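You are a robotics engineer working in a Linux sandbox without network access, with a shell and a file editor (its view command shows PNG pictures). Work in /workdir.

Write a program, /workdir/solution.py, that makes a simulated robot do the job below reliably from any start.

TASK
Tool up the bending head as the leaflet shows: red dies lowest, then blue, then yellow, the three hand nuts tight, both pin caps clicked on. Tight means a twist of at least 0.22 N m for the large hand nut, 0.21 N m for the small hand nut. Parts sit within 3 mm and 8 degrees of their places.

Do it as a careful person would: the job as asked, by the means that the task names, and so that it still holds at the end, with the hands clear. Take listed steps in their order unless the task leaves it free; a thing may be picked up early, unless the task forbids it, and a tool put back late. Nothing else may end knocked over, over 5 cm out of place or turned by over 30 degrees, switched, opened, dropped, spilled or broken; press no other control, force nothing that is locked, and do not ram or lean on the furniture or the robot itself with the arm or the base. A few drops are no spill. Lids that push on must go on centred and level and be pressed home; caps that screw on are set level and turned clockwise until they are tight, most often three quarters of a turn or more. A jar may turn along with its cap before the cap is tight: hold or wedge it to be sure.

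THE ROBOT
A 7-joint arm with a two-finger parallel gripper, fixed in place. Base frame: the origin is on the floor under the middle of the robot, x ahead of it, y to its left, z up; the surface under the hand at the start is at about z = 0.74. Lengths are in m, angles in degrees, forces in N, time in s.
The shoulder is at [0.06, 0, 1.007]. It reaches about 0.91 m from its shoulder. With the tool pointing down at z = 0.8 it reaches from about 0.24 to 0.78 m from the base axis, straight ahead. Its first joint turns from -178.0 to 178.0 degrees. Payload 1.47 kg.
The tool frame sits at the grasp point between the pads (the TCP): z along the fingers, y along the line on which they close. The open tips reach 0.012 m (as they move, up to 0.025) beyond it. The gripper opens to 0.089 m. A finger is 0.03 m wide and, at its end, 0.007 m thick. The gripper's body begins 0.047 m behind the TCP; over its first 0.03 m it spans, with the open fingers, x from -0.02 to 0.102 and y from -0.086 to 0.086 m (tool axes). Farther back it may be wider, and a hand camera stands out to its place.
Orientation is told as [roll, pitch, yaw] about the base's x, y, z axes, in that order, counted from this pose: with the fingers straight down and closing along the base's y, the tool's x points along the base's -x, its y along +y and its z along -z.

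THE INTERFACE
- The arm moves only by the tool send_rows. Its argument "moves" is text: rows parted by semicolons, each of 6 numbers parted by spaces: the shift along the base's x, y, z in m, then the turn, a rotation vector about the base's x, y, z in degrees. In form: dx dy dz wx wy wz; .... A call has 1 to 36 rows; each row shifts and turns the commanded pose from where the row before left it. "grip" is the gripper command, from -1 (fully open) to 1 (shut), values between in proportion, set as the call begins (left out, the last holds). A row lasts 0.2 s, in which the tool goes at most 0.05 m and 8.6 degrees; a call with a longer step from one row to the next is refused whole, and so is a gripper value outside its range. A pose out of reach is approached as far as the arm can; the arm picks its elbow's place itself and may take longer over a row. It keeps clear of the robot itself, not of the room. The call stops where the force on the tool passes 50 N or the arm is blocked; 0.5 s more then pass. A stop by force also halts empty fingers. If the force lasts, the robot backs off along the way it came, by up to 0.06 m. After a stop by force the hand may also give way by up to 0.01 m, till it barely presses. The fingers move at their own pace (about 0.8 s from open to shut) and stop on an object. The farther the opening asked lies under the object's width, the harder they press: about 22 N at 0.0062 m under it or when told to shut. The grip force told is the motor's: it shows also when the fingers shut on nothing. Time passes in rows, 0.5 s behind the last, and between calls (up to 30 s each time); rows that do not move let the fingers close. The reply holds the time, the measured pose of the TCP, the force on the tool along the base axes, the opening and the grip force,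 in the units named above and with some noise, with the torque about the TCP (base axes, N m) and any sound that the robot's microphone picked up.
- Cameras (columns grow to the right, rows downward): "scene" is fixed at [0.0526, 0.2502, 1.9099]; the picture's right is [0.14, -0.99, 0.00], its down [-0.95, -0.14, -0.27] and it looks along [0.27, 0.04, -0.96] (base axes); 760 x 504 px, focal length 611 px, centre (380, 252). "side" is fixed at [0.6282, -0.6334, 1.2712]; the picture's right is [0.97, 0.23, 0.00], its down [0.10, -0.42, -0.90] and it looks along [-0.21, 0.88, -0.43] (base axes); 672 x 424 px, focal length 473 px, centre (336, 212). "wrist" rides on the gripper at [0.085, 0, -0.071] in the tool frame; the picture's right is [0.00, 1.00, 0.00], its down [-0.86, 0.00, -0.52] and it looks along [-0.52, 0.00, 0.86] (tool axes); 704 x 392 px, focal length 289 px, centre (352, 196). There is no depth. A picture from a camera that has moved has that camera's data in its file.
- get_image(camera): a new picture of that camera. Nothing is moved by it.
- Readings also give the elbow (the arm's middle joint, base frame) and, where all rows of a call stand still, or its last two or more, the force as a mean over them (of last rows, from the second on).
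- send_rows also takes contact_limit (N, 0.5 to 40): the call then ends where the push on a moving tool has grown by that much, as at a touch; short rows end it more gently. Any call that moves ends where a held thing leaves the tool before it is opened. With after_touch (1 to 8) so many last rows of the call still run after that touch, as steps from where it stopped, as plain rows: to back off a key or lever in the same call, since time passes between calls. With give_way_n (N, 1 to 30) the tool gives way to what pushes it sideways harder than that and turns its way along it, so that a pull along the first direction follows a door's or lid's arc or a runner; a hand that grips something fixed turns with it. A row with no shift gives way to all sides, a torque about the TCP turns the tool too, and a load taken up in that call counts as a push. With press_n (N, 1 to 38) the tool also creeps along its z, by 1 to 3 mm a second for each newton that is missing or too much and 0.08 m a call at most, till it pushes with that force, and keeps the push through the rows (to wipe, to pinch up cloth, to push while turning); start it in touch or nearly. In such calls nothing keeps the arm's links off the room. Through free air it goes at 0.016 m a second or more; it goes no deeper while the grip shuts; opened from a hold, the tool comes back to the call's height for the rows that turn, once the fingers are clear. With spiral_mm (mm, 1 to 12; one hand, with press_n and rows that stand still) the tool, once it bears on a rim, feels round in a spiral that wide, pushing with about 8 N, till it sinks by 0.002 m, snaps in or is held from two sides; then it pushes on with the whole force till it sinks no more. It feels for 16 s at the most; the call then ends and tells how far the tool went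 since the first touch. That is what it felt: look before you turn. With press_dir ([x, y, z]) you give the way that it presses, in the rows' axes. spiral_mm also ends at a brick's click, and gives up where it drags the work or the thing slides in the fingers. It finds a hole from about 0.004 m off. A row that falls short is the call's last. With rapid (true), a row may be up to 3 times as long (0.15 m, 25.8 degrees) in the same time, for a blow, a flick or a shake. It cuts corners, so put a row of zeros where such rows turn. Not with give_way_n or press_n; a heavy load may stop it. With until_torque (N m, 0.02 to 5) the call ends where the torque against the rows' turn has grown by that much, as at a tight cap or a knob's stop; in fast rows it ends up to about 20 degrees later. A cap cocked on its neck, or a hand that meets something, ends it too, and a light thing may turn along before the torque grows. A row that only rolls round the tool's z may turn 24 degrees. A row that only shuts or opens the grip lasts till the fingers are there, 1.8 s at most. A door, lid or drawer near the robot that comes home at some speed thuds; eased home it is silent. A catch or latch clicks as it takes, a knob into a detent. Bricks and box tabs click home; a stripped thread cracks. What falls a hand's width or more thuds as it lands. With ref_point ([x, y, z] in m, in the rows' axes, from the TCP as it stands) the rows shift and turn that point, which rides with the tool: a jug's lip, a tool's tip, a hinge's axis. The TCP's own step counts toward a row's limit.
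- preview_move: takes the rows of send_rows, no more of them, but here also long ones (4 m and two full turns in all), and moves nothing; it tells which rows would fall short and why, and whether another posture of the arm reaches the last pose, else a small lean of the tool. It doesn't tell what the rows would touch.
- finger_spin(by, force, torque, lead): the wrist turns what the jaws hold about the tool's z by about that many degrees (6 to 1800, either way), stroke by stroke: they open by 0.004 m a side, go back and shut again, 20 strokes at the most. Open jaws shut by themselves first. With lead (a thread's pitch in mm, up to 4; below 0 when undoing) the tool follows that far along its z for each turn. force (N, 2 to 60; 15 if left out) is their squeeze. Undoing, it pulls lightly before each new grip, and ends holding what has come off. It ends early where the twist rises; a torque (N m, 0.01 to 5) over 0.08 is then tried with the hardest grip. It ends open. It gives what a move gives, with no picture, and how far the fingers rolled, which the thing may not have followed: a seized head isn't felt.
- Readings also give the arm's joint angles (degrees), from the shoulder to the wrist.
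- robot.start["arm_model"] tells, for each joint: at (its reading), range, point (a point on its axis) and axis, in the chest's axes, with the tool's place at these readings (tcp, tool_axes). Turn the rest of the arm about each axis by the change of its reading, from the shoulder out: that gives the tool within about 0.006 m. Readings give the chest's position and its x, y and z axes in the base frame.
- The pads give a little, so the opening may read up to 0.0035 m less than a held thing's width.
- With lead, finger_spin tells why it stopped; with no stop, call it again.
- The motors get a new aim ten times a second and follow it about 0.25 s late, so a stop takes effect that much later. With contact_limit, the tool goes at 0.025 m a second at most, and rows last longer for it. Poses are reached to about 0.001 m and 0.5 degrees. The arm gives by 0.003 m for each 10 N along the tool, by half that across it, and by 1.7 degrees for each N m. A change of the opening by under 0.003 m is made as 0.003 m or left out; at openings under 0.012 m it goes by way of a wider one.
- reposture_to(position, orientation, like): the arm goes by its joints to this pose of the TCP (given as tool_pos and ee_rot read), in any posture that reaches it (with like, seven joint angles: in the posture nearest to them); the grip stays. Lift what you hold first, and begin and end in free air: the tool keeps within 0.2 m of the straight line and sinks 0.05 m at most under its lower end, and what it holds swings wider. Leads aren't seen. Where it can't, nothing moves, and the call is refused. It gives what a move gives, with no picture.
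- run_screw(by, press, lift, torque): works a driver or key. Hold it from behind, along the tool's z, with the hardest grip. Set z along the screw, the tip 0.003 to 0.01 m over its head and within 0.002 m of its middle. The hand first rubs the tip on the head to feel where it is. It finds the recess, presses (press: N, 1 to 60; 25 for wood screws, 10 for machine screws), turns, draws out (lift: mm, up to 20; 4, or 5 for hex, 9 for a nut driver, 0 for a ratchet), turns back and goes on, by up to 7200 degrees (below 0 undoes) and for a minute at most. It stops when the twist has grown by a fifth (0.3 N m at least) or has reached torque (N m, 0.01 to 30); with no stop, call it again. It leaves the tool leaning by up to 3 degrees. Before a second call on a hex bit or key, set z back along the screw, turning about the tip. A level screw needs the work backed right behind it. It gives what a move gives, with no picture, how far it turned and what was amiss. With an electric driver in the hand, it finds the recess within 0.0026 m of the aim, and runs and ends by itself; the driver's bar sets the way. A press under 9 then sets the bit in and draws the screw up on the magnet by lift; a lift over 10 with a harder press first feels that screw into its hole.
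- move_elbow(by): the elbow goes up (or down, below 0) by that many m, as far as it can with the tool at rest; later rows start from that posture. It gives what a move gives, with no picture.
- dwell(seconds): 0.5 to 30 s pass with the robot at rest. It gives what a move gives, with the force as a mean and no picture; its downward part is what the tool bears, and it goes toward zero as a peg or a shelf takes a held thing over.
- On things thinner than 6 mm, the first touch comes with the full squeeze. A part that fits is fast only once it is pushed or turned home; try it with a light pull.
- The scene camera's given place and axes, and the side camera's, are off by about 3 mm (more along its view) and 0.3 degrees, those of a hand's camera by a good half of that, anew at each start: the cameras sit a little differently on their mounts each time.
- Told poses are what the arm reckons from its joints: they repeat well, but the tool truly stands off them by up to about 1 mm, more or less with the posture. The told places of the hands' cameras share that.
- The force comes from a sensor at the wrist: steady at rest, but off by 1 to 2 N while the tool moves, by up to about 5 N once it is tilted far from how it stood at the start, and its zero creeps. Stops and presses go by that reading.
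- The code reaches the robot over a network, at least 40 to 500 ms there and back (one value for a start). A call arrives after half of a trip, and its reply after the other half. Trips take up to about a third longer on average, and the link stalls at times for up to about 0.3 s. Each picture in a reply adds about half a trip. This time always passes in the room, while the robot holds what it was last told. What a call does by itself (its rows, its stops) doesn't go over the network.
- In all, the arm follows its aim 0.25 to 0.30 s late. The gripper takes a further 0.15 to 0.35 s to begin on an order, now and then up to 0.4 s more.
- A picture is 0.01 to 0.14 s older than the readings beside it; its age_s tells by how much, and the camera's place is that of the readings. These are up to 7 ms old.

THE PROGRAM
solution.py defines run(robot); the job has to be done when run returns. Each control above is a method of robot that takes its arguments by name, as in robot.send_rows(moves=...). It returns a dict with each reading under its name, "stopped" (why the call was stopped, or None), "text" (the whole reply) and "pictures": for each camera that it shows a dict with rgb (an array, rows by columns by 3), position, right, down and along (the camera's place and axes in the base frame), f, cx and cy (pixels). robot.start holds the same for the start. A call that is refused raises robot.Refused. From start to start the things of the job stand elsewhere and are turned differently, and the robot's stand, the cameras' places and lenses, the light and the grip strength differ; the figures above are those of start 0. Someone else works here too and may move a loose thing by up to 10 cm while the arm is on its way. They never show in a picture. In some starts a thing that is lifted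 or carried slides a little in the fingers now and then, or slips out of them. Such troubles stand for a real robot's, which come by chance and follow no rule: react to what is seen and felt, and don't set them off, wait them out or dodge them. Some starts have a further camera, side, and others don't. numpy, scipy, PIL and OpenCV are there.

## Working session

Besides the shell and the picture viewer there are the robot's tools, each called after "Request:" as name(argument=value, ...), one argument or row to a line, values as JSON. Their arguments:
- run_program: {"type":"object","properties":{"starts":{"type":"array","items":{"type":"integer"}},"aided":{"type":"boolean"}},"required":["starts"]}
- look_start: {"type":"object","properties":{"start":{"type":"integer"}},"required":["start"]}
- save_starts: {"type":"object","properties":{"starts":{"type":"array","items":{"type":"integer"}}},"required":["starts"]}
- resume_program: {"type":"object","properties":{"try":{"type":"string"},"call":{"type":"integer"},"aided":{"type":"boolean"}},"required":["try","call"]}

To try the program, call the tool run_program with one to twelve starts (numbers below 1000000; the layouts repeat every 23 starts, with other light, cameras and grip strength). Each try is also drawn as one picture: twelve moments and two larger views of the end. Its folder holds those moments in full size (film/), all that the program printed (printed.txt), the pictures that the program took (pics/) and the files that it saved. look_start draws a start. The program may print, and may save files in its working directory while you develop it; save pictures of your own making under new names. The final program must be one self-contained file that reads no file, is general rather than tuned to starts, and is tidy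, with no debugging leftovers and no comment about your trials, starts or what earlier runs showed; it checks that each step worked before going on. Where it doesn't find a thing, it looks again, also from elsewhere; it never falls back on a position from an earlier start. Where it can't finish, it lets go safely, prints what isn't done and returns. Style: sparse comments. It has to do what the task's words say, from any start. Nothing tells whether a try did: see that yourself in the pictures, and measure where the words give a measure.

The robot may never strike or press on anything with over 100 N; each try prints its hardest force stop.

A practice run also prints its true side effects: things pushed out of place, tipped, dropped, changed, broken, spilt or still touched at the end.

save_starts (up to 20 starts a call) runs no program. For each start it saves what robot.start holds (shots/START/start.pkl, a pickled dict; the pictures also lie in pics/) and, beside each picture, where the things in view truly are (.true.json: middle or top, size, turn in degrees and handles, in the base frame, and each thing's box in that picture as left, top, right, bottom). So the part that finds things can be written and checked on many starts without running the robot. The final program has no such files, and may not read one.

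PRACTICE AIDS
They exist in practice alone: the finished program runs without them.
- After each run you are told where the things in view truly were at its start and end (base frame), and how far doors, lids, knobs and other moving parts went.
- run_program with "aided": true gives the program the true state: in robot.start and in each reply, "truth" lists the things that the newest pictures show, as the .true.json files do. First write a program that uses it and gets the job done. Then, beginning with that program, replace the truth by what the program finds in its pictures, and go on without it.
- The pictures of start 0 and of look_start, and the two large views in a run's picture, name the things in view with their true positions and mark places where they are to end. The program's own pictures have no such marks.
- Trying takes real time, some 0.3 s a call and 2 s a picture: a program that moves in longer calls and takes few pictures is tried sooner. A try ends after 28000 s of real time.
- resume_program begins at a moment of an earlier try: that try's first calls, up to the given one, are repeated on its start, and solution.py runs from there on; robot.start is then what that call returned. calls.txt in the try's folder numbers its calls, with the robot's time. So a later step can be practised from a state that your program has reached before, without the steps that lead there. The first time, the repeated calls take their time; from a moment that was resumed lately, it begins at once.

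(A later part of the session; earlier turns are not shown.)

```bash
cd /workdir && cat src/e_parts.py src/f_bench.py
```

```text
# ---------------------------------------------------------------- grips and seats

Grip = collections.namedtuple("Grip", "pose width cost skew plain")
Step = collections.namedtuple("Step", "kind seat rim top catch", defaults=[0.0])
TIGHT = {"small hand nut": 0.21, "large hand nut": 0.22}
THREAD_TURNS = 6
MAX_LEAN = 66
STOP_COST = 150
ALIKE_UPSIDE_DOWN = "pin cap", *TIGHT


def plain_grips(kind):
    """Grips from straight above with which an upright part can be fitted."""
    top = THICKNESS.get(kind.split()[0]) or SHAPES[kind].hull[:, 2].max()
    x, y, width, depth = {"bend die": (-4, 8, 72, 17), "clamp die": (18.5, 0, 42, 15), "wiper die": (0, -5, 32, 15),
                          "pressure die": (0, 5, 32, 14), "tie bar": (26, 0, 28, 11), "drive pin": (0, 0, 18, 17),
                          "pin cap": (0, 0, 18, 12), "small hand nut": (0, 0, 26, 11),
                          "large hand nut": (0, 0, 37, 11)}[family(kind)]
    return [Grip(shift(x, y, top - depth + tip_depth(width)) @ down(heading), width, 0, 0, True) for heading in (0, 180)]


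def family(kind):
    return kind.split(" ", 1)[1] if kind.endswith("die") else kind


def pinches(kind):
    """Blocks of the part whose opposite faces can be gripped: axis, extents along x, y and z, and a handicap."""
    z = 0, THICKNESS.get(kind.split()[0], 16)

    def along(y, *spans):
        return [(axis, span, y, z, 12 * (k > 0)) for k, span in enumerate(spans) for axis in (1, 2)]

    def nut(flats, lobes):
        return [(1, (-6, 6), (-flats, flats), (14.6, 26.5), 0), (0, (-lobes, lobes), (-3, 3), (14.6, 26.5), 10)]

    return {"bend die": [(1, (-8, 0), (-28, 44), z, 0), (0, (-28, 8), (31, 61), z, 60), (0, (-28, 28), (-2, 8), z, 120),
                         (2, (-22, 16), (-12, 28), z, 0)],
            "clamp die": [(1, (0, 26), (-21, 21), z, 0), (0, (-16, 30), (-12, 12), z, 5), (2, (0, 24), (-20, 20), z, 0)],
            "wiper die": [*along((-21, 11), (-18, 16)), (0, (-50, 21), (-21, -9), z, 90)],
            "pressure die": along((-11, 21), (-18, 18), (-45, -15), (15, 45)),
            "tie bar": along((-14, 14), (-18, 18), (-42, -12), (12, 42)),
            "drive pin": [(1, (-2, 2), (-9, 9), (86.5, 107), 0)],
            "pin cap": [(1, (-2, 2), (-9, 9), (0, 18), 0)],
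            "small hand nut": nut(13, 14), "large hand nut": nut(18.5, 20)}[family(kind)]


def pads_on(block, axis, R, floors):
    """The tool, turned by R, where its pads cover the most of the block with the tips clear of the floors.

    Returns its pose, the share of the faces covered and the width between the pads.
    """
    middle, half = block.mean(1), np.ptp(block, axis=1) / 2
    spans = [(-1, 1) if k == axis else np.linspace(-0.9, 0.9, 7) for k in range(3)]
    faces = np.moveaxis(np.stack(np.meshgrid(*spans, indexing="ij"), -1), axis, 0).reshape(2, -1, 3) * half @ R
    tips = np.mgrid[-14:15:2, 0:1, -16:19].reshape(3, -1).T
    x, _, z = np.moveaxis(faces - tips[:, None, None], -1, 0)
    covered = (np.abs(x) < 14.5) & (z < -0.5) & (z > -34)
    cover = covered.mean(2).min(1)
    for floor in floors:
        cover *= apply(floor, middle + tips @ R.T)[:, 2] - np.abs(floor[2, :3] @ R) @ (16, half[axis] + 14, 0) > 2
    best = np.argmax(cover - np.abs(tips) @ (0.012, 0, 0.002))
    across = faces[covered[best], 1] if cover[best] else np.zeros(1)
    T = shift(*middle)
    T[:3, :3] = R
    T = T @ shift(*tips[best]) @ shift(0, (across.min() + across.max()) / 2, -tip_depth(np.ptp(across)))
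    return T, cover[best], np.ptp(across)


@functools.cache
def grips(kind, start, end):
    """Grips that serve to take the part with one direction down and to put it down with another, or just over that."""
    shape, same, upright = SHAPES[kind], start == end, start == end == UPRIGHT
    found, first, last = plain_grips(kind) if upright else [], shape.resting(start), shape.resting(end)
    rolls = (0, 9, -9, 18, -18, 26, -26) if upright else (0,)
    for (axis, *block, handicap), pitch, roll in itertools.product(pinches(kind), range(-60, 61, 10), rolls):
        y = np.eye(3)[axis]
        z, previous = apply(turn(*y * pitch), unit(start - y * start[axis])), np.eye(4)
        if abs(start[axis]) > 0.6 or abs(end[axis]) > 0.1 or min(z @ start, z @ end) < np.cos(np.radians(MAX_LEAN)):
            continue
        for ledge, drop in ((0, 0), (8.5, 0)) if same else itertools.product((0, 6), (0, 4, 8)):
            floors = shift(z=-ledge) @ first, shift(z=drop) @ last
            T, cover, width = pads_on(np.array(block, float), axis, np.c_[np.cross(y, z), y, z] @ turn(roll)[:3, :3], floors)
            if cover < 0.28 or (T == previous).all():
                continue
            previous, awkward = T, 2 * (drop + abs(roll)) + 0.6 * abs(pitch) * same + 100 * abs(start[axis])
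            cost = 10 + handicap + 40 * (1 - cover) + awkward
            skews = (0, 15, -15, 30, -30, 45, -45) if width < 35 < shape.radius and same and not roll else (0,)
            for pose in (T, T @ turn(z=180)):
                hand = apply(pose, hand_points(round(width + 4)))
                if shape.distance(hand).min() > 0 and min(apply(floor, hand)[:, 2].min() for floor in floors) > 1:
                    found += [Grip(pose, width, cost + 1.5 * abs(skew), skew, False) for skew in skews]
    return found


@functools.cache
def turns_left(kind):
    """For each face that the part can lie on, how often it has to be turned over; awkward turns count for more."""
    turns = {face: 0 if face == UPRIGHT or kind == "drive pin" else np.inf for face in SHAPES[kind].faces}
    for _, start, end in itertools.product(turns, repeat=3):
        if turns[end] + 1 < turns[start]:
            cost = min((grip.cost for grip in grips(kind, start, end)), default=np.inf)
            turns[start] = min(turns[start], turns[end] + 1 + cost / STOP_COST)
    return turns


def readings(thing):
    """The poses that look the same as the thing's, each with the face that it lies on or else its direction down."""
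    shape, pose, found = thing.shape, thing.pose, []
    if shape.folds == 360 and np.hypot(*pose[2, :2]) > 0.05:
        pose = pose @ turn(z=bearing(-pose[2, :2]))
    folds = min(shape.folds, 12)
    for k in range(folds):
        T = pose @ turn(z=360 * k / folds)
        match, face = max((-T[2, :3] @ face, face) for face in shape.faces)
        found.append((match, T, face if match > 0.994 else tuple(-T[2, :3].round(2))))
    return [(T, face) for match, T, face in found if match > max(other[0] for other in found) - 0.1]


def laid_flat(thing, table):
    """The thing's pose, made exact if it nearly lies on one of its faces."""
    for T, face in readings(thing):
        if face in thing.shape.faces:
            rest = thing.shape.resting(face)
            T = flat(*thing.middle[:2], table, yaw_of(T @ inv(rest))) @ rest
            if abs(apply(T, thing.shape.middle)[2] - thing.middle[2]) < 3.5:
                return T
    return thing.pose


def leaflet_steps():
    """The parts in order with their seats on the head.

    A part meets its guide at rim and is free above top; a snap or a thread catches it that far over its seat.
    """
    def stack(die, place, rim, top):
        floors = PLATE + np.cumsum([0, *THICKNESS.values()])
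        return [Step(f"{colour} {die} die", shift(*place, z), rim, top) for colour, z in zip(THICKNESS, floors)]

    return [*stack("bend", SPINDLE, 131.5, 145),
            Step("drive pin", shift(*DRIVE_HOLE, STACK - 86.5), STACK, STACK),
            *stack("clamp", SLOT, 120.5, 121),
            *stack("wiper", SQUARE_POST, 117, 128),
            *stack("pressure", np.mean(PINS, 0), 132.5, 134),
            *[Step("pin cap", shift(*pin, STACK), 132.5, 134, 2.5) for pin in PINS],
            Step("small hand nut", shift(*SQUARE_POST, STACK), 127.5, 128, 8),
            Step("tie bar", flat(*np.array(TIE_POST) / 2, STACK, bearing(TIE_POST)), 131.5, 145),
            *[Step("large hand nut", shift(*post, BAR_TOP), 144.5, 145, 9.5) for post in (SPINDLE, TIE_POST)]]


def gap(points, things):
    """How near the points come to any of the things."""
    least = 100.0
    for thing in things:
        near = points[np.hypot(*(points[:, :2] - thing.middle[:2]).T) < thing.shape.radius + 65]
        if len(near):
            least = min(least, thing.distance(near).min())
    return least


def overlap(a, b):
    def inside(one, other):
        height = one.middle[2] if one.tipped else one.pose[2, 3] + 6
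        return one.distance(np.r_[other.middle[:2], height][None])[0] < min(other.shape.radius, 12) - 3

    return inside(a, b) or inside(b, a)


# ---------------------------------------------------------------- looking and moving

LIFT = 44.0
MIDDLE = 0, -70, 0
STATIONS = (-380, 100), (-380, -130), (0, -190), (380, -130), (380, 100), (0, 130)


def stand_of(pin):
    return Thing("stand", shift(z=-5) @ pin.pose)


class Setback(Exception):
    """Something went wrong that a fresh try at the step may put right."""


class Failure(Exception):
    """The job cannot go on."""


class Bench:
    """What is known of the bench, and moves that keep clear of it."""

    def __init__(self, robot):
        self.robot, self.arm = robot, Arm(robot)
        self.lens, self.table = np.eye(4), 740.0
        self.head = self.outlook = self.before = None
        self.fixed, self.fitted, self.loose = [], [], []
        self.column = Thing("column", shift(*SHOULDER[:2], 700))
        self.wanted = {step.kind for step in leaflet_steps()}
        self.held = None
        self.ground = np.zeros((0, 2))
        self.strays = {}

    def view(self, camera="wrist"):
        picture = self.robot.get_image(camera=camera)["pictures"][camera]
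        if camera != "wrist":
            return View(picture)
        view = View(picture, self.arm.opening)
        view.pose = view.pose @ self.lens
        return view

    def obstacles(self, but=None):
        loose = [thing for thing in self.loose if thing is not but]
        stands = [stand_of(thing) for thing in self.loose if thing.kind == "drive pin" and not thing.tipped]
        return [self.column, *self.fixed, *self.fitted, *loose, *stands, *self.strays.values()]

    def tall_things(self):
        return [thing for thing in self.obstacles()[1:] if thing.hull[:, 2].max() > self.table + 32]

    def clearance(self, T, opening, things):
        hand = apply(T, hand_points(round(opening)))
        return min(gap(hand, things), hand[:, 2].min() - self.table + 1.5)

    def posture(self, T, fold_limit=172):
        """The joint angles for this pose, if it is in reach with the forearm clear of tall things."""
        kinematics = self.arm.kinematics
        joints = kinematics.solve(T)
        if joints is None or joints[3] > fold_limit or gap(kinematics.forearm(joints), self.tall_things()) < 56:
            return None
        return joints

    def headroom(self, T, things):
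        """How far to raise this pose so that the hand and its load pass over everything."""
        points = apply(T, hand_points(round(self.arm.opening)))
        if self.held:
            points = np.vstack([points, apply(T @ self.held.pose, self.held.shape.hull)])
        lift = max(0.0, self.table + (LIFT if self.held else 60) - points[:, 2].min())
        while lift < 330 and gap(points + (0, 0, lift), things) < 14:
            lift += 10
        return lift

    def within_reach(self, polar):
        for _ in range(20):
            if self.arm.kinematics.reaches(from_polar(polar)):
                break
            polar = polar + np.eye(6)[1] * 6 * np.sign(480 - polar[1])
        return from_polar(polar)

    def travel(self, goal):
        """Swing round the shoulder to the goal, as high as the things on the way call for."""
        arm = self.arm
        a, b = to_polar(arm.aim), to_polar(goal)
        b[0] = a[0] + wrap(b[0] - a[0])
        a[3] = wrap(a[3] + arm.joints[6]) - arm.joints[6]
        n = int(max(np.abs(b - a) / (3, 30, 60, 7, 7, 7))) + 1
        way, tall = np.linspace(a, b, n + 1), self.tall_things()
        if self.held:
            way[1:-1, 2] = min(a[2], b[2])
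        needs = way[:, 2] + [self.headroom(from_polar(p), tall) for p in way]
        apart = np.maximum(np.abs(np.arange(n + 1)[:, None] - np.arange(n + 1)) - 1, 0)
        needs = np.max(needs - (35 if self.held else 20) * apart, 1)
        way[:, 2] = np.minimum(np.maximum.accumulate(needs), np.maximum.accumulate(needs[::-1])[::-1])
        path = spaced([arm.aim, *map(self.within_reach, way), goal], 26 if self.held else 36)
        if not arm.follow(path + [goal] * 2):
            raise Setback("the move was stopped: " + str(arm.reply["stopped"]))
        if abs(arm.joints[2]) > 35 and not self.held:
            arm.raise_elbow()
        arm.settle()

    def lookout(self, target, distance, heading, pitch):
        """The tool pose whose camera looks at the target."""
        T = down(heading, pitch)
        return shift(*(target - apply(T @ LENS, (0, -0.08 * distance, distance)))) @ T

    def look_from(self, T, room):
        """A view from this pose, if the hand has that much room there."""
        if self.posture(T, fold_limit=158) is None or self.clearance(T, self.arm.opening, self.obstacles()) < room:
            return None
        self.travel(T)
        return self.view()

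    def look_over(self, target, distance):
        """A view of the target from above, or from as near to above as the arm gets."""
        side = bearing(target[:2] - SHOULDER[:2])
        views = (self.look_from(self.lookout(target, distance + farther, side, pitch), 30)
                 for farther, pitch in itertools.product((0, 60, 120), (31, 20, 42, 8, 54, -5, 66)))
        return next(filter(None, views), None)

    def overlook(self, T):
        """Go by the joints to a pose high over the bench, with the elbow upright."""
        if not self.arm.jump(T, self.arm.kinematics.solve(T)):
            raise Setback("the arm was stopped on its way up")

    def survey(self):
        """A plan of the bench, always from the same place and with the arm in the same posture."""
        arm = self.arm
        if np.abs(arm.joints[[2, 4]]).max() > 65:
            arm.line(shift(z=max(1, 1080 - arm.aim[2, 3])) @ arm.aim)
        else:
            self.travel(self.outlook)
        self.overlook(self.outlook)
        return self.plan(self.view(), apply(self.head.pose, MIDDLE), 600)

    def find_head(self):
        side = to_polar(self.arm.aim)[0]
        for swing in (0, 45, -45, 85, -85):
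            self.overlook(from_polar(np.array([side + swing, 470, 1130, 0, 0, -25])))
            views = [self.view(camera) for camera in ("scene", "wrist")]
            plans = [Plan(view, view.on_plane(view.centre, self.table + 25), 750) for view in views]
            heads = [head for plan in plans for head in plan.find("head", self.table)]
            self.head = max(heads, key=lambda head: head.score, default=None)
            if self.head and self.head.score > 0.45:
                self.fixed = [self.head]
                self.find_leaflet(plans)
                return
        raise Failure("the bending head was not found")

    def find_leaflet(self, plans):
        leaflets = [thing for thing in self.fixed if thing.kind == "leaflet"]
        leaflets += [thing for plan in plans for thing in plan.find("leaflet", self.table) if thing.score > 0.4]
        self.fixed = [self.head, *sorted(leaflets, key=lambda thing: -thing.score)[:1]]

    def calibrate(self):
        """Fit the head and the hand camera's mount together, from views all round."""
        head = self.head
        view = self.look_over(apply(head.pose, (0, 60, 0)), 400)
        if view:
            plan = Plan(view, apply(head.pose, (0, 100, 25)), 400)
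            head.pose = max(plan.find("head", self.table) + [Thing("head", head.pose, 0.3)], key=lambda t: t.score).pose
            self.find_leaflet([plan])
        views = [self.look_from(self.lookout(apply(head.pose, (5, 0, 90)), 215, yaw_of(head.pose) + heading, pitch), 12)
                 for heading, pitch in ((90, 28), (140, -12), (185, 0), (150, 25), (90, 0), (35, 22), (-5, 0))]
        views = list(filter(None, views))
        head.pose, share, step = align(head.shape, head.pose, views, (8, 8, 8, 0, 0, 2), (12, 8, 5, 3, 2, 1.5, 1.5),
                                       lens_freedom=(2, 2, 3, 0.3, 0.3, 0.3))
        if len(views) < 3 or share < 0.5:
            raise Failure("the bending head could not be measured")
        self.lens, self.table = nudge(np.eye(4), step), head.pose[2, 3]
        self.ground = apply(head.pose, head.shape.corners[0])[:, :2]
        if not self.look_over(apply(head.pose, MIDDLE), 480):
            raise Failure("the bench is out of reach")
        self.outlook = self.arm.aim

    def on_bench(self, place):
        x, y, _ = apply(inv(self.head.pose), place)
        return (abs(x) < 700 and abs(y) < 420 and gap(place[None], [self.column]) > 50
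                and gap(place[None], [thing for thing in self.fixed if thing.kind == "leaflet"]) > 4)

    def plan(self, view, centre, reach):
        return Plan(view, np.r_[centre[:2], self.table + 25], reach)

    def take_in(self, plan):
        """Bring the list of loose things up to date from a view; returns those that it shows upright."""
        screens, seen = self.fixed + self.fitted, []
        for kind in sorted(self.wanted):
            floor, count = self.table + 5 * (kind == "drive pin"), 7 if SHAPES[kind].probes[0][0] == "dark" else 3
            seen += [thing for thing in plan.find(kind, floor, count, screens)
                     if thing.score > 0.5 and self.on_bench(thing.middle)]
        unseen = [thing for thing in self.loose if thing.tipped or not plan.shows(thing, screens + self.loose)]
        self.loose = []
        for thing in sorted(seen + unseen, key=lambda t: 0.2 * (t in unseen) - t.score - 0.004 * t.shape.radius - t.tipped):
            others = [other for other in self.obstacles() if other.kind != "stand" or thing.kind != "drive pin"]
            if thing.tipped or not any(overlap(thing, other) for other in others if other not in self.fitted):
                self.loose.append(thing)
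        return [thing for thing in self.loose if thing in seen]

    def sweep(self, near):
        """Plans of the whole bench, beginning near this place."""
        targets = [apply(self.head.pose, (*place, 0)) for place in STATIONS]
        first = np.argmin([np.linalg.norm(target - near) for target in targets])
        for target in targets[first:] + targets[:first]:
            view = self.look_over(target, 340)
            if view:
                yield self.plan(view, target, 340)

    def screens_near(self, place):
        return [thing for thing in self.obstacles()[1:]
                if thing.kind != "stand" and gap(place[None], [thing]) < 100 and thing.score > 0.75 * (thing in self.loose)]

    def suspects(self, kind, plan):
        """Places in the plan where a thing of this kind may be lying any way up, the likeliest first."""
        unsure = [thing for thing in self.take_in(plan) if thing.kind == kind or thing.score < 0.75]
        self.loose = [thing for thing in self.loose if thing.kind != kind or thing not in unsure]
        found = []
        for place, size in plan.patches(plan.bench(), [thing for thing in self.obstacles()[1:] if thing not in unsure]):
            if size < 2.5 * SHAPES[kind].radius + 50 and self.on_bench(place):
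                poses = lying_poses(SHAPES[kind], np.r_[place[:2], self.table])
                found.append(best_fit(kind, [plan], poses, min(36, 12 + size / 2), [0], self.screens_near(place), 4))
        return [thing.middle for thing in sorted(found, key=lambda thing: -thing.score) if thing.score > 0.42][:3]

    def changes(self, plan, near):
        """Places where something shows that wasn't there when the step began, the nearest first."""
        places = []
        for place, _ in plan.patches(plan.changed(self.before), self.fixed[1:])[:4]:
            ray = plan.eye + np.linspace(0, (plan.eye[2] - self.table) / (plan.eye[2] - place[2]), 200)[:, None] * (place - plan.eye)
            blocked = np.min([thing.distance(ray) for thing in (self.head, *self.fitted)], 0) < 0
            places.append(ray[np.flatnonzero(np.r_[blocked[:-1], True])[0] - 4])
        return sorted(filter(self.on_bench, places), key=lambda place: np.linalg.norm((place - near)[:2]))

    def leads(self, stray):
        """Places at which to look for a part that got away."""
        plan = self.survey()
        del self.strays[stray.kind]
        if stray.score:
            yield stray.middle
        yield from self.changes(plan, stray.middle)
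        for plan in self.sweep(stray.middle):
            yield from self.suspects(stray.kind, plan)
        yield from self.suspects(stray.kind, self.plan(self.view("scene"), self.head.middle, 700))

    def examine(self, kind, place):
        """Look at a place from above and from three sides; returns the thing of this kind that lies there any way up."""
        side, shape = bearing(place[:2] - SHOULDER[:2]), SHAPES[kind]
        view = self.look_over(place, 220)
        for thing in self.take_in(self.plan(view, place, 150)) if view else ():
            if thing.kind == kind and thing.score > 0.85 and kind not in ALIKE_UPSIDE_DOWN:
                return thing
        self.loose = [thing for thing in self.loose if thing.kind != kind or np.linalg.norm(thing.middle - place) > 30]
        outlooks = (0, 0), (110, 0), (-110, 0), (60, 8), (-60, 8), (0, 54), (0, 31), (35, 42), (-35, 42), (0, 66)
        views = (self.look_from(self.lookout(place, distance, side + heading, pitch), 25)
                 for distance, (heading, pitch) in itertools.product((190, 250), outlooks))
        plans = [self.plan(view, place, 160) for view in itertools.islice(filter(None, views), 3)]
        if not plans:
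            return None
        floor, screens, span = np.r_[place[:2], self.table], self.screens_near(place), 54 if kind == "drive pin" else 24
        thing = best_fit(kind, plans, lying_poses(shape, floor), span, [0], screens)
        if thing.score < 0.7:
            lifts = max(0, place[2] - self.table - 45) + np.arange(0, 55, 6)
            others = (best_fit(kind, plans, lying_poses(shape, floor), span, lifts, screens),
                      best_fit(kind, plans, leaning_poses(shape, floor), span - 6, lifts[::2], screens))
            thing = max(thing, *others, key=lambda fit: fit.score + 0.03 * (fit is thing))
        if thing.score < 0.45:
            return None
        thing.pose = laid_flat(thing, self.table)
        thing.tipped = tilt_of(thing.pose) > 1 or thing.pose[2, 3] > self.table + 1
        self.loose = [other for other in self.loose if other.score > 0.75 or not overlap(thing, other)] + [thing]
        return thing

    def lose(self, thing, rests=True):
        """From now on the thing has to be found anew; it may rest where it was."""
        self.loose = [other for other in self.loose if other is not thing]
        self.strays[thing.kind] = Thing(thing.kind, thing.pose, float(rests))

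    def locate(self, kind):
        """A loose thing of this kind, after finding whatever has got away."""
        if kind not in self.strays and not any(thing.kind == kind for thing in self.loose):
            self.lose(Thing(kind, self.head.pose), False)
        for stray in list(self.strays.values()):
            try:
                if not any(self.examine(stray.kind, place) for place in self.leads(stray)):
                    raise Setback(f"the {stray.kind} was not found")
            except Setback:
                self.lose(stray, False)
                raise
        found = [thing for thing in self.loose if thing.kind == kind]
        if not found:
            raise Setback(f"the {kind} is not where it was")
        return max(found, key=lambda thing: thing.score)
```

```bash
cd /workdir && cat src/g_handling.py
```

```text
# ---------------------------------------------------------------- taking and putting down

RELEASE = 6.0
STANDOFF = 70.0
PUSH = 50.0
Choice = collections.namedtuple("Choice", "grip part tool opening stops")


def manner(kind, grip):
    """The same for grips that differ only slightly."""
    return kind, grip.skew, *(grip.pose[:3, 1:3] * 1.4).round().flat


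class Handler(Bench):
    """Takes loose parts, moving them or turning them over until they can be held for fitting."""

    def __init__(self, robot):
        super().__init__(robot)
        self.width, self.uses = 0.0, collections.Counter()

    def fitting(self, step, hold, width):
        """For a part held so: its goal and how far above that the hand must let go, or None if it can't be done."""
        folds, options = min(SHAPES[step.kind].folds, 12), []
        for k in range(folds):
            goal = self.head.pose @ step.seat @ turn(z=360 * k / folds)
            end = goal @ inv(hold)
            options.append((abs(wrap(to_polar(end)[3])), goal, end))
        for _, goal, end in sorted(options, key=lambda option: option[0]):
            if self.posture(end) is None or self.posture(shift(z=step.top + 15 - step.seat[2, 3]) @ end) is None:
                continue
            for short in range(0, 46 if step.seat[2, 3] < 100 else 1, 2):
                if self.clearance(shift(z=short) @ end, width + RELEASE, [self.head, *self.fitted]) > 1:
                    return goal, short
        return None

    @staticmethod
    def grip_options(thing):
        """Cost, grip, the part's pose once gripped, and the stops on the bench that remain before it can be fitted."""
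        options, turns = [], turns_left(thing.kind)
        for (pose, start), end in itertools.product(readings(thing), turns):
            for grip in grips(thing.kind, start, end):
                stops = 0 if grip.plain or thing.kind == "drive pin" and end == UPRIGHT else 1 + turns[end]
                pivot = shift(*apply(pose @ grip.pose, (0, 0, 15)))
                unseen_tip = 40 * (thing.kind == "drive pin" and grip.pose[2, 0] < -0.1)
                options.append((STOP_COST * stops + grip.cost + unseen_tip, grip, pivot @ turn(z=grip.skew) @ inv(pivot) @ pose, stops))
        return sorted(options, key=lambda option: option[0])

    def choose_grip(self, thing, step, budget=np.inf, direct=False):
        """The best grip that has room and costs less than the budget; a direct one serves for fitting."""
        things, least, best = self.obstacles(but=thing), budget, None
        for cost, grip, part, stops in self.grip_options(thing):
            if cost >= least or direct and stops:
                break
            T = part @ grip.pose
            joints = self.posture(T)
            if joints is None or self.posture(shift(z=LIFT) @ T) is None:
                continue
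            if thing.tipped and self.posture(T @ shift(z=-STANDOFF)) is None:
                cost += 100
            cost += 0.03 * abs(joints[6]) + max(0, joints[3] - 160) + 0.02 * np.linalg.norm(between(self.arm.aim, T)[3:])
            cost += 60 * self.uses[manner(thing.kind, grip)]
            if cost >= least or grip.skew and gap(apply(part, thing.shape.hull), things) < 4:
                continue
            spares, around = ((25, 40, 54), things + [thing]) if grip.skew else ((12, 7), things)
            room, spare = max((min(3, *(self.clearance(T @ shift(z=-back), grip.width + spare, around)
                                        for back in (0, 20, 45))), spare) for spare in spares)
            if room < 0.3:
                continue
            cost += 4 * (3 - room) + 200 * (room < 1.5) + max(0, 12 - spare)
            if stops == 0 and step:
                fitting = self.fitting(step, inv(grip.pose), grip.width)
                if not fitting and (thing.kind == "drive pin" or direct):
                    continue
                cost, stops = (cost + 0.3 * fitting[1], 0) if fitting else (cost + STOP_COST, 1)
            if cost < least:
                least, best = cost, Choice(grip, part, T, grip.width + spare, stops)
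        return best

    def stand_off(self, choice):
        T = choice.tool @ shift(z=-STANDOFF)
        self.arm.grip(choice.opening)
        self.travel(self.within_reach(to_polar(T)))

    def close_in(self, thing, step):
        """Bring the hand before the thing, with a fresh look at it; returns the thing as seen there and a grip."""
        seen_from = None
        for _ in range(4):
            choice = self.choose_grip(thing, step)
            if seen_from is not None and (not choice or np.linalg.norm(between(seen_from, choice.tool)) < 25):
                return thing, choice
            if choice:
                self.stand_off(choice)
            if thing.tipped:
                return thing, choice
            view = self.view() if choice else self.look_over(thing.middle, 200)
            seen_from = choice.tool if choice else np.eye(4)
            self.loose.remove(thing)
            seen = self.take_in(self.plan(view, thing.middle, 200)) if view else []
            seen = [other for other in seen if other.kind == thing.kind]
            if not seen:
                self.lose(thing)
                raise Setback(f"the {thing.kind} is not where it was")
            thing = min(seen, key=lambda other: np.linalg.norm(other.middle - thing.middle) - 200 * other.score)
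        raise Setback(f"the {thing.kind} keeps changing its place")

    def grasp(self, thing, choice):
        arm, before = self.arm, self.arm.aim
        self.uses[manner(thing.kind, choice.grip)] += 1
        if abs(arm.opening - choice.opening) > 3:
            arm.grip(choice.opening)
        arrived = arm.line(choice.tool @ shift(z=-38)) and arm.feel(choice.tool, 6)
        if arrived:
            arm.grip(0)
        if not arrived or abs(arm.opening - choice.grip.width) > (2.5 if choice.grip.plain else 7):
            self.lose(thing)
            arm.grip(choice.opening)
            arm.follow(spaced([arm.aim, choice.tool @ shift(z=-38), before], 20))
            raise Setback(f"the {thing.kind} was not gripped")
        hold = inv(arm.pose) @ choice.part
        hold[1, 3] = inv(choice.grip.pose)[1, 3]
        self.held, self.width = Thing(thing.kind, hold, tipped=not choice.grip.plain), arm.opening

    def pick(self, thing, step):
        """Lift a loose thing; returns the grip taken, or None if none has room."""
        thing, choice = self.close_in(thing, step)
        if choice:
            self.grasp(thing, choice)
            self.loose.remove(thing)
            self.ground = np.vstack([self.ground, thing.middle[:2]])
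            if thing.kind == "drive pin" and not thing.tipped:
                self.fixed.append(stand_of(thing))
            self.arm.line(shift(z=LIFT) @ self.arm.aim, 8)
            self.check_hold()
        return choice

    def hold_is_lost(self):
        return self.arm.lost or self.arm.opening < self.width - 8

    def check_hold(self):
        if self.hold_is_lost():
            raise Setback(f"the {self.held.kind} slipped out of the hand")

    def measure_hold(self):
        """See how the part lies in the fingers, where it may have swung or slid; returns the change, None if unclear."""
        held, tool = self.held, self.arm.pose
        view, expected, found = self.view(), tool @ held.pose, []
        if len(view.samples(held.shape.whole, expected)[0]) < 28:
            return None
        spin, dangles = 2 * (held.shape.folds < 360), held.kind == "drive pin" and held.tipped
        pads = tool @ shift(z=tip_depth(self.width) - 10)
        tries = (itertools.product(range(-24, 25, 3), (0,)) if dangles else (),
                 itertools.product(sorted(range(-88, 89, 8), key=abs), (0, 5, 10)))
        for swing, slide in itertools.chain(*tries):
            T = pads @ shift(z=slide) @ turn(y=swing) @ inv(pads) @ expected
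            shape = held.shape.whole if held.tipped or abs(swing) > 24 else held.shape
            T, share, _ = align(shape, T, [view], (2, 2, 2, 3, 3, spin), (10, 6, 3, 2, 1.5, 1.5))
            found.append((T, share * min(1, len(view.samples(shape, T)[0]) / (90 if dangles else 30)), shape))
            T, held.score, shape = max(found, key=lambda fit: fit[1])
            if (held.score > 0.64 or held.score > 0.5 and abs(swing) > 24) and len(found) > 16 * dangles:
                break
        if held.score < (0.62 if np.linalg.norm(between(expected, T)[3:]) > 6 else 0.5):
            return None
        if np.linalg.norm(between(expected, T)[3:5]) < 1.3 and not dangles:
            level = nudge(T, np.r_[0, 0, 0, between(T, expected)[3:5], 0])
            T = align(shape, level, [view], (1, 1, 1, 0, 0, spin), (2, 1.5, 1.5))[0]
        held.pose = inv(tool) @ T
        return between(expected, T)

    def inland(self, place):
        """How far the place lies within those where things have lain, so surely on the bench."""
        known = np.vstack([self.ground, *(thing.middle[:2] for thing in self.loose)])
        return cv2.pointPolygonTest(cv2.convexHull(known.astype(np.float32)), tuple(place[:2]), True)

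    def free_places(self, near):
        """Places within easy reach, the nearest and roomiest first."""
        places, things = [], self.obstacles()
        for x, y in itertools.product(range(-480, 481, 24), range(-288, 241, 24)):
            place = apply(self.head.pose, (x, y, 0))
            if 330 < np.linalg.norm(place[:2] - SHOULDER[:2]) < 670 and self.inland(place) > 25:
                places.append((np.linalg.norm(place - near) - 12 * min(gap(place[None] + (0, 0, 5), things), 80), place))
        return [place for _, place in sorted(places, key=lambda item: item[0])][:80]

    def placings(self):
        """Ways to put the held part down, the nearest to upright first: turns left, the part lying there, and the tool."""
        held, turns, things = self.held, turns_left(self.held.kind), self.obstacles()
        places = self.free_places(self.arm.aim[:3, 3])
        for face in sorted(turns, key=turns.get)[held.kind == "drive pin":]:
            rest = held.shape.resting(face)
            tool = rest @ inv(held.pose)
            drop = max(0, 1.5 - apply(tool, hand_points(round(self.width)))[:, 2].min())
            if 180 - tilt_of(tool) > MAX_LEAN + 6 or abs(tool[2, 1]) > 0.55 or drop > 12:
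                continue
            for place in places:
                side = bearing(place[:2] - SHOULDER[:2])
                for heading in sorted(range(-120, 121, 30), key=lambda a: abs(wrap(side + a - heading_of(self.arm.aim)))):
                    spot = flat(*place, side + heading - heading_of(tool))
                    thing, T = Thing(held.kind, spot @ rest, tipped=face != UPRIGHT), spot @ shift(z=drop) @ tool
                    if (gap(thing.hull, things) > 16
                            and all(self.posture(P, 158) is not None for P in (T, shift(z=LIFT) @ T, T @ shift(z=-45)))
                            and all(gap(apply(T @ shift(z=-back), hand_points(round(self.width + 12))), things) > 10
                                    for back in (0, 40))):
                        yield turns[face], thing, T

    def set_down(self, step):
        """Put the held part down at a free place, if possible so that the next grip is a better one."""
        arm = self.arm
        self.measure_hold()
        useful = (placing for placing in self.placings()
                  if not step or self.choose_grip(placing[1], step, STOP_COST * placing[0] + 110))
        placing = next(itertools.chain(useful, self.placings()), None)
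        if not placing:
            raise Failure(f"there is no room to put down the {self.held.kind}")
        _, thing, T = placing
        self.travel(shift(z=LIFT) @ T)
        self.check_hold()
        arm.feel(shift(z=8) @ T, 4)
        arm.feel(shift(z=-1) @ T, 4, 2.5)
        self.let_go(10)
        arm.line(arm.aim @ shift(z=-45), 15)
        self.lose(thing)

    def let_go(self, spare=RELEASE):
        self.arm.grip(self.width + spare)
        self.held = None

    def pushes(self, thing):
        """Ways to push the thing with the shut fingers: the room that it gains, and the tool before and after."""
        things, hull = self.obstacles(but=thing), thing.hull
        least, bottom = min(gap(hull, things), 0) - 2, max(hull[:, 2].min(), self.table)
        for heading in range(0, 360, 15):
            way = apply(turn(z=heading), (1, 0, 0))
            if (min(gap(hull + k * way, things) for k in (10, 25, PUSH)) < least
                    or self.inland(thing.middle + PUSH * way) < min(0, self.inland(thing.middle) - 10)):
                continue
            behind = thing.middle - way * ((thing.middle - hull) @ way).max()
            for tip, (swing, back), pitch in itertools.product(np.arange(bottom + 3, hull[:, 2].max() - 3, 5)[:5],
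                                                               ((0, 20), (180, 20), (90, 19), (-90, 19)), (0, 25, -20)):
                T = shift(*(behind - back * way)[:2], tip + 0.25 * abs(pitch)) @ down(heading + swing, pitch) @ shift(z=-tip_depth(0))
                path = [T @ shift(z=-45), T @ shift(z=-20), *(shift(*k * way) @ T for k in (0, 20, 40, PUSH + 5))]
                if (all(self.clearance(P, 0, things + [thing] * (k < 3)) > 2 for k, P in enumerate(path))
                        and all(self.posture(P) is not None for P in path[::5])):
                    yield gap(hull + PUSH * way, things) - 0.5 * (tip - bottom), T, path[-1]
                    break

    def shove(self, thing):
        """Push a thing that offers no grip toward open ground; False if there is no way to."""
        arm, push = self.arm, max(self.pushes(thing), key=lambda push: push[0], default=None)
        if push:
            _, start, end = push
            arm.grip(0)
            self.travel(start @ shift(z=-STANDOFF))
            if arm.feel(start, 5):
                arm.feel(end, 8)
            arm.line(arm.aim @ shift(z=-STANDOFF), 15)
            self.lose(thing)
            arm.grip(FULL_OPENING)
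        return bool(push)

    def make_room(self, thing):
        """Move the thing's nearest neighbour away, or else push the thing."""
        others = [other for other in self.loose if other is not thing and other.kind != "drive pin"]
        other = min(others, key=lambda other: gap(thing.hull, [other]), default=None)
        if thing.tipped and self.shove(thing):
            return
        if other and gap(thing.hull, [other]) < 70 and self.pick(other, None):
            self.set_down(None)
        elif not self.shove(thing):
            self.lose(thing)
            raise Setback(f"the {thing.kind} cannot be gripped")

    def take(self, step):
        """Take the step's part, first moving it or a neighbour if it can't be taken properly where it lies."""
        for _ in range(6):
            thing = self.locate(step.kind)
            choice = self.pick(thing, step)
            if not choice:
                self.make_room(self.locate(step.kind))
            elif choice.stops:
                self.set_down(step)
            else:
                return
        raise Setback(f"the {step.kind} is still not held for fitting")
```

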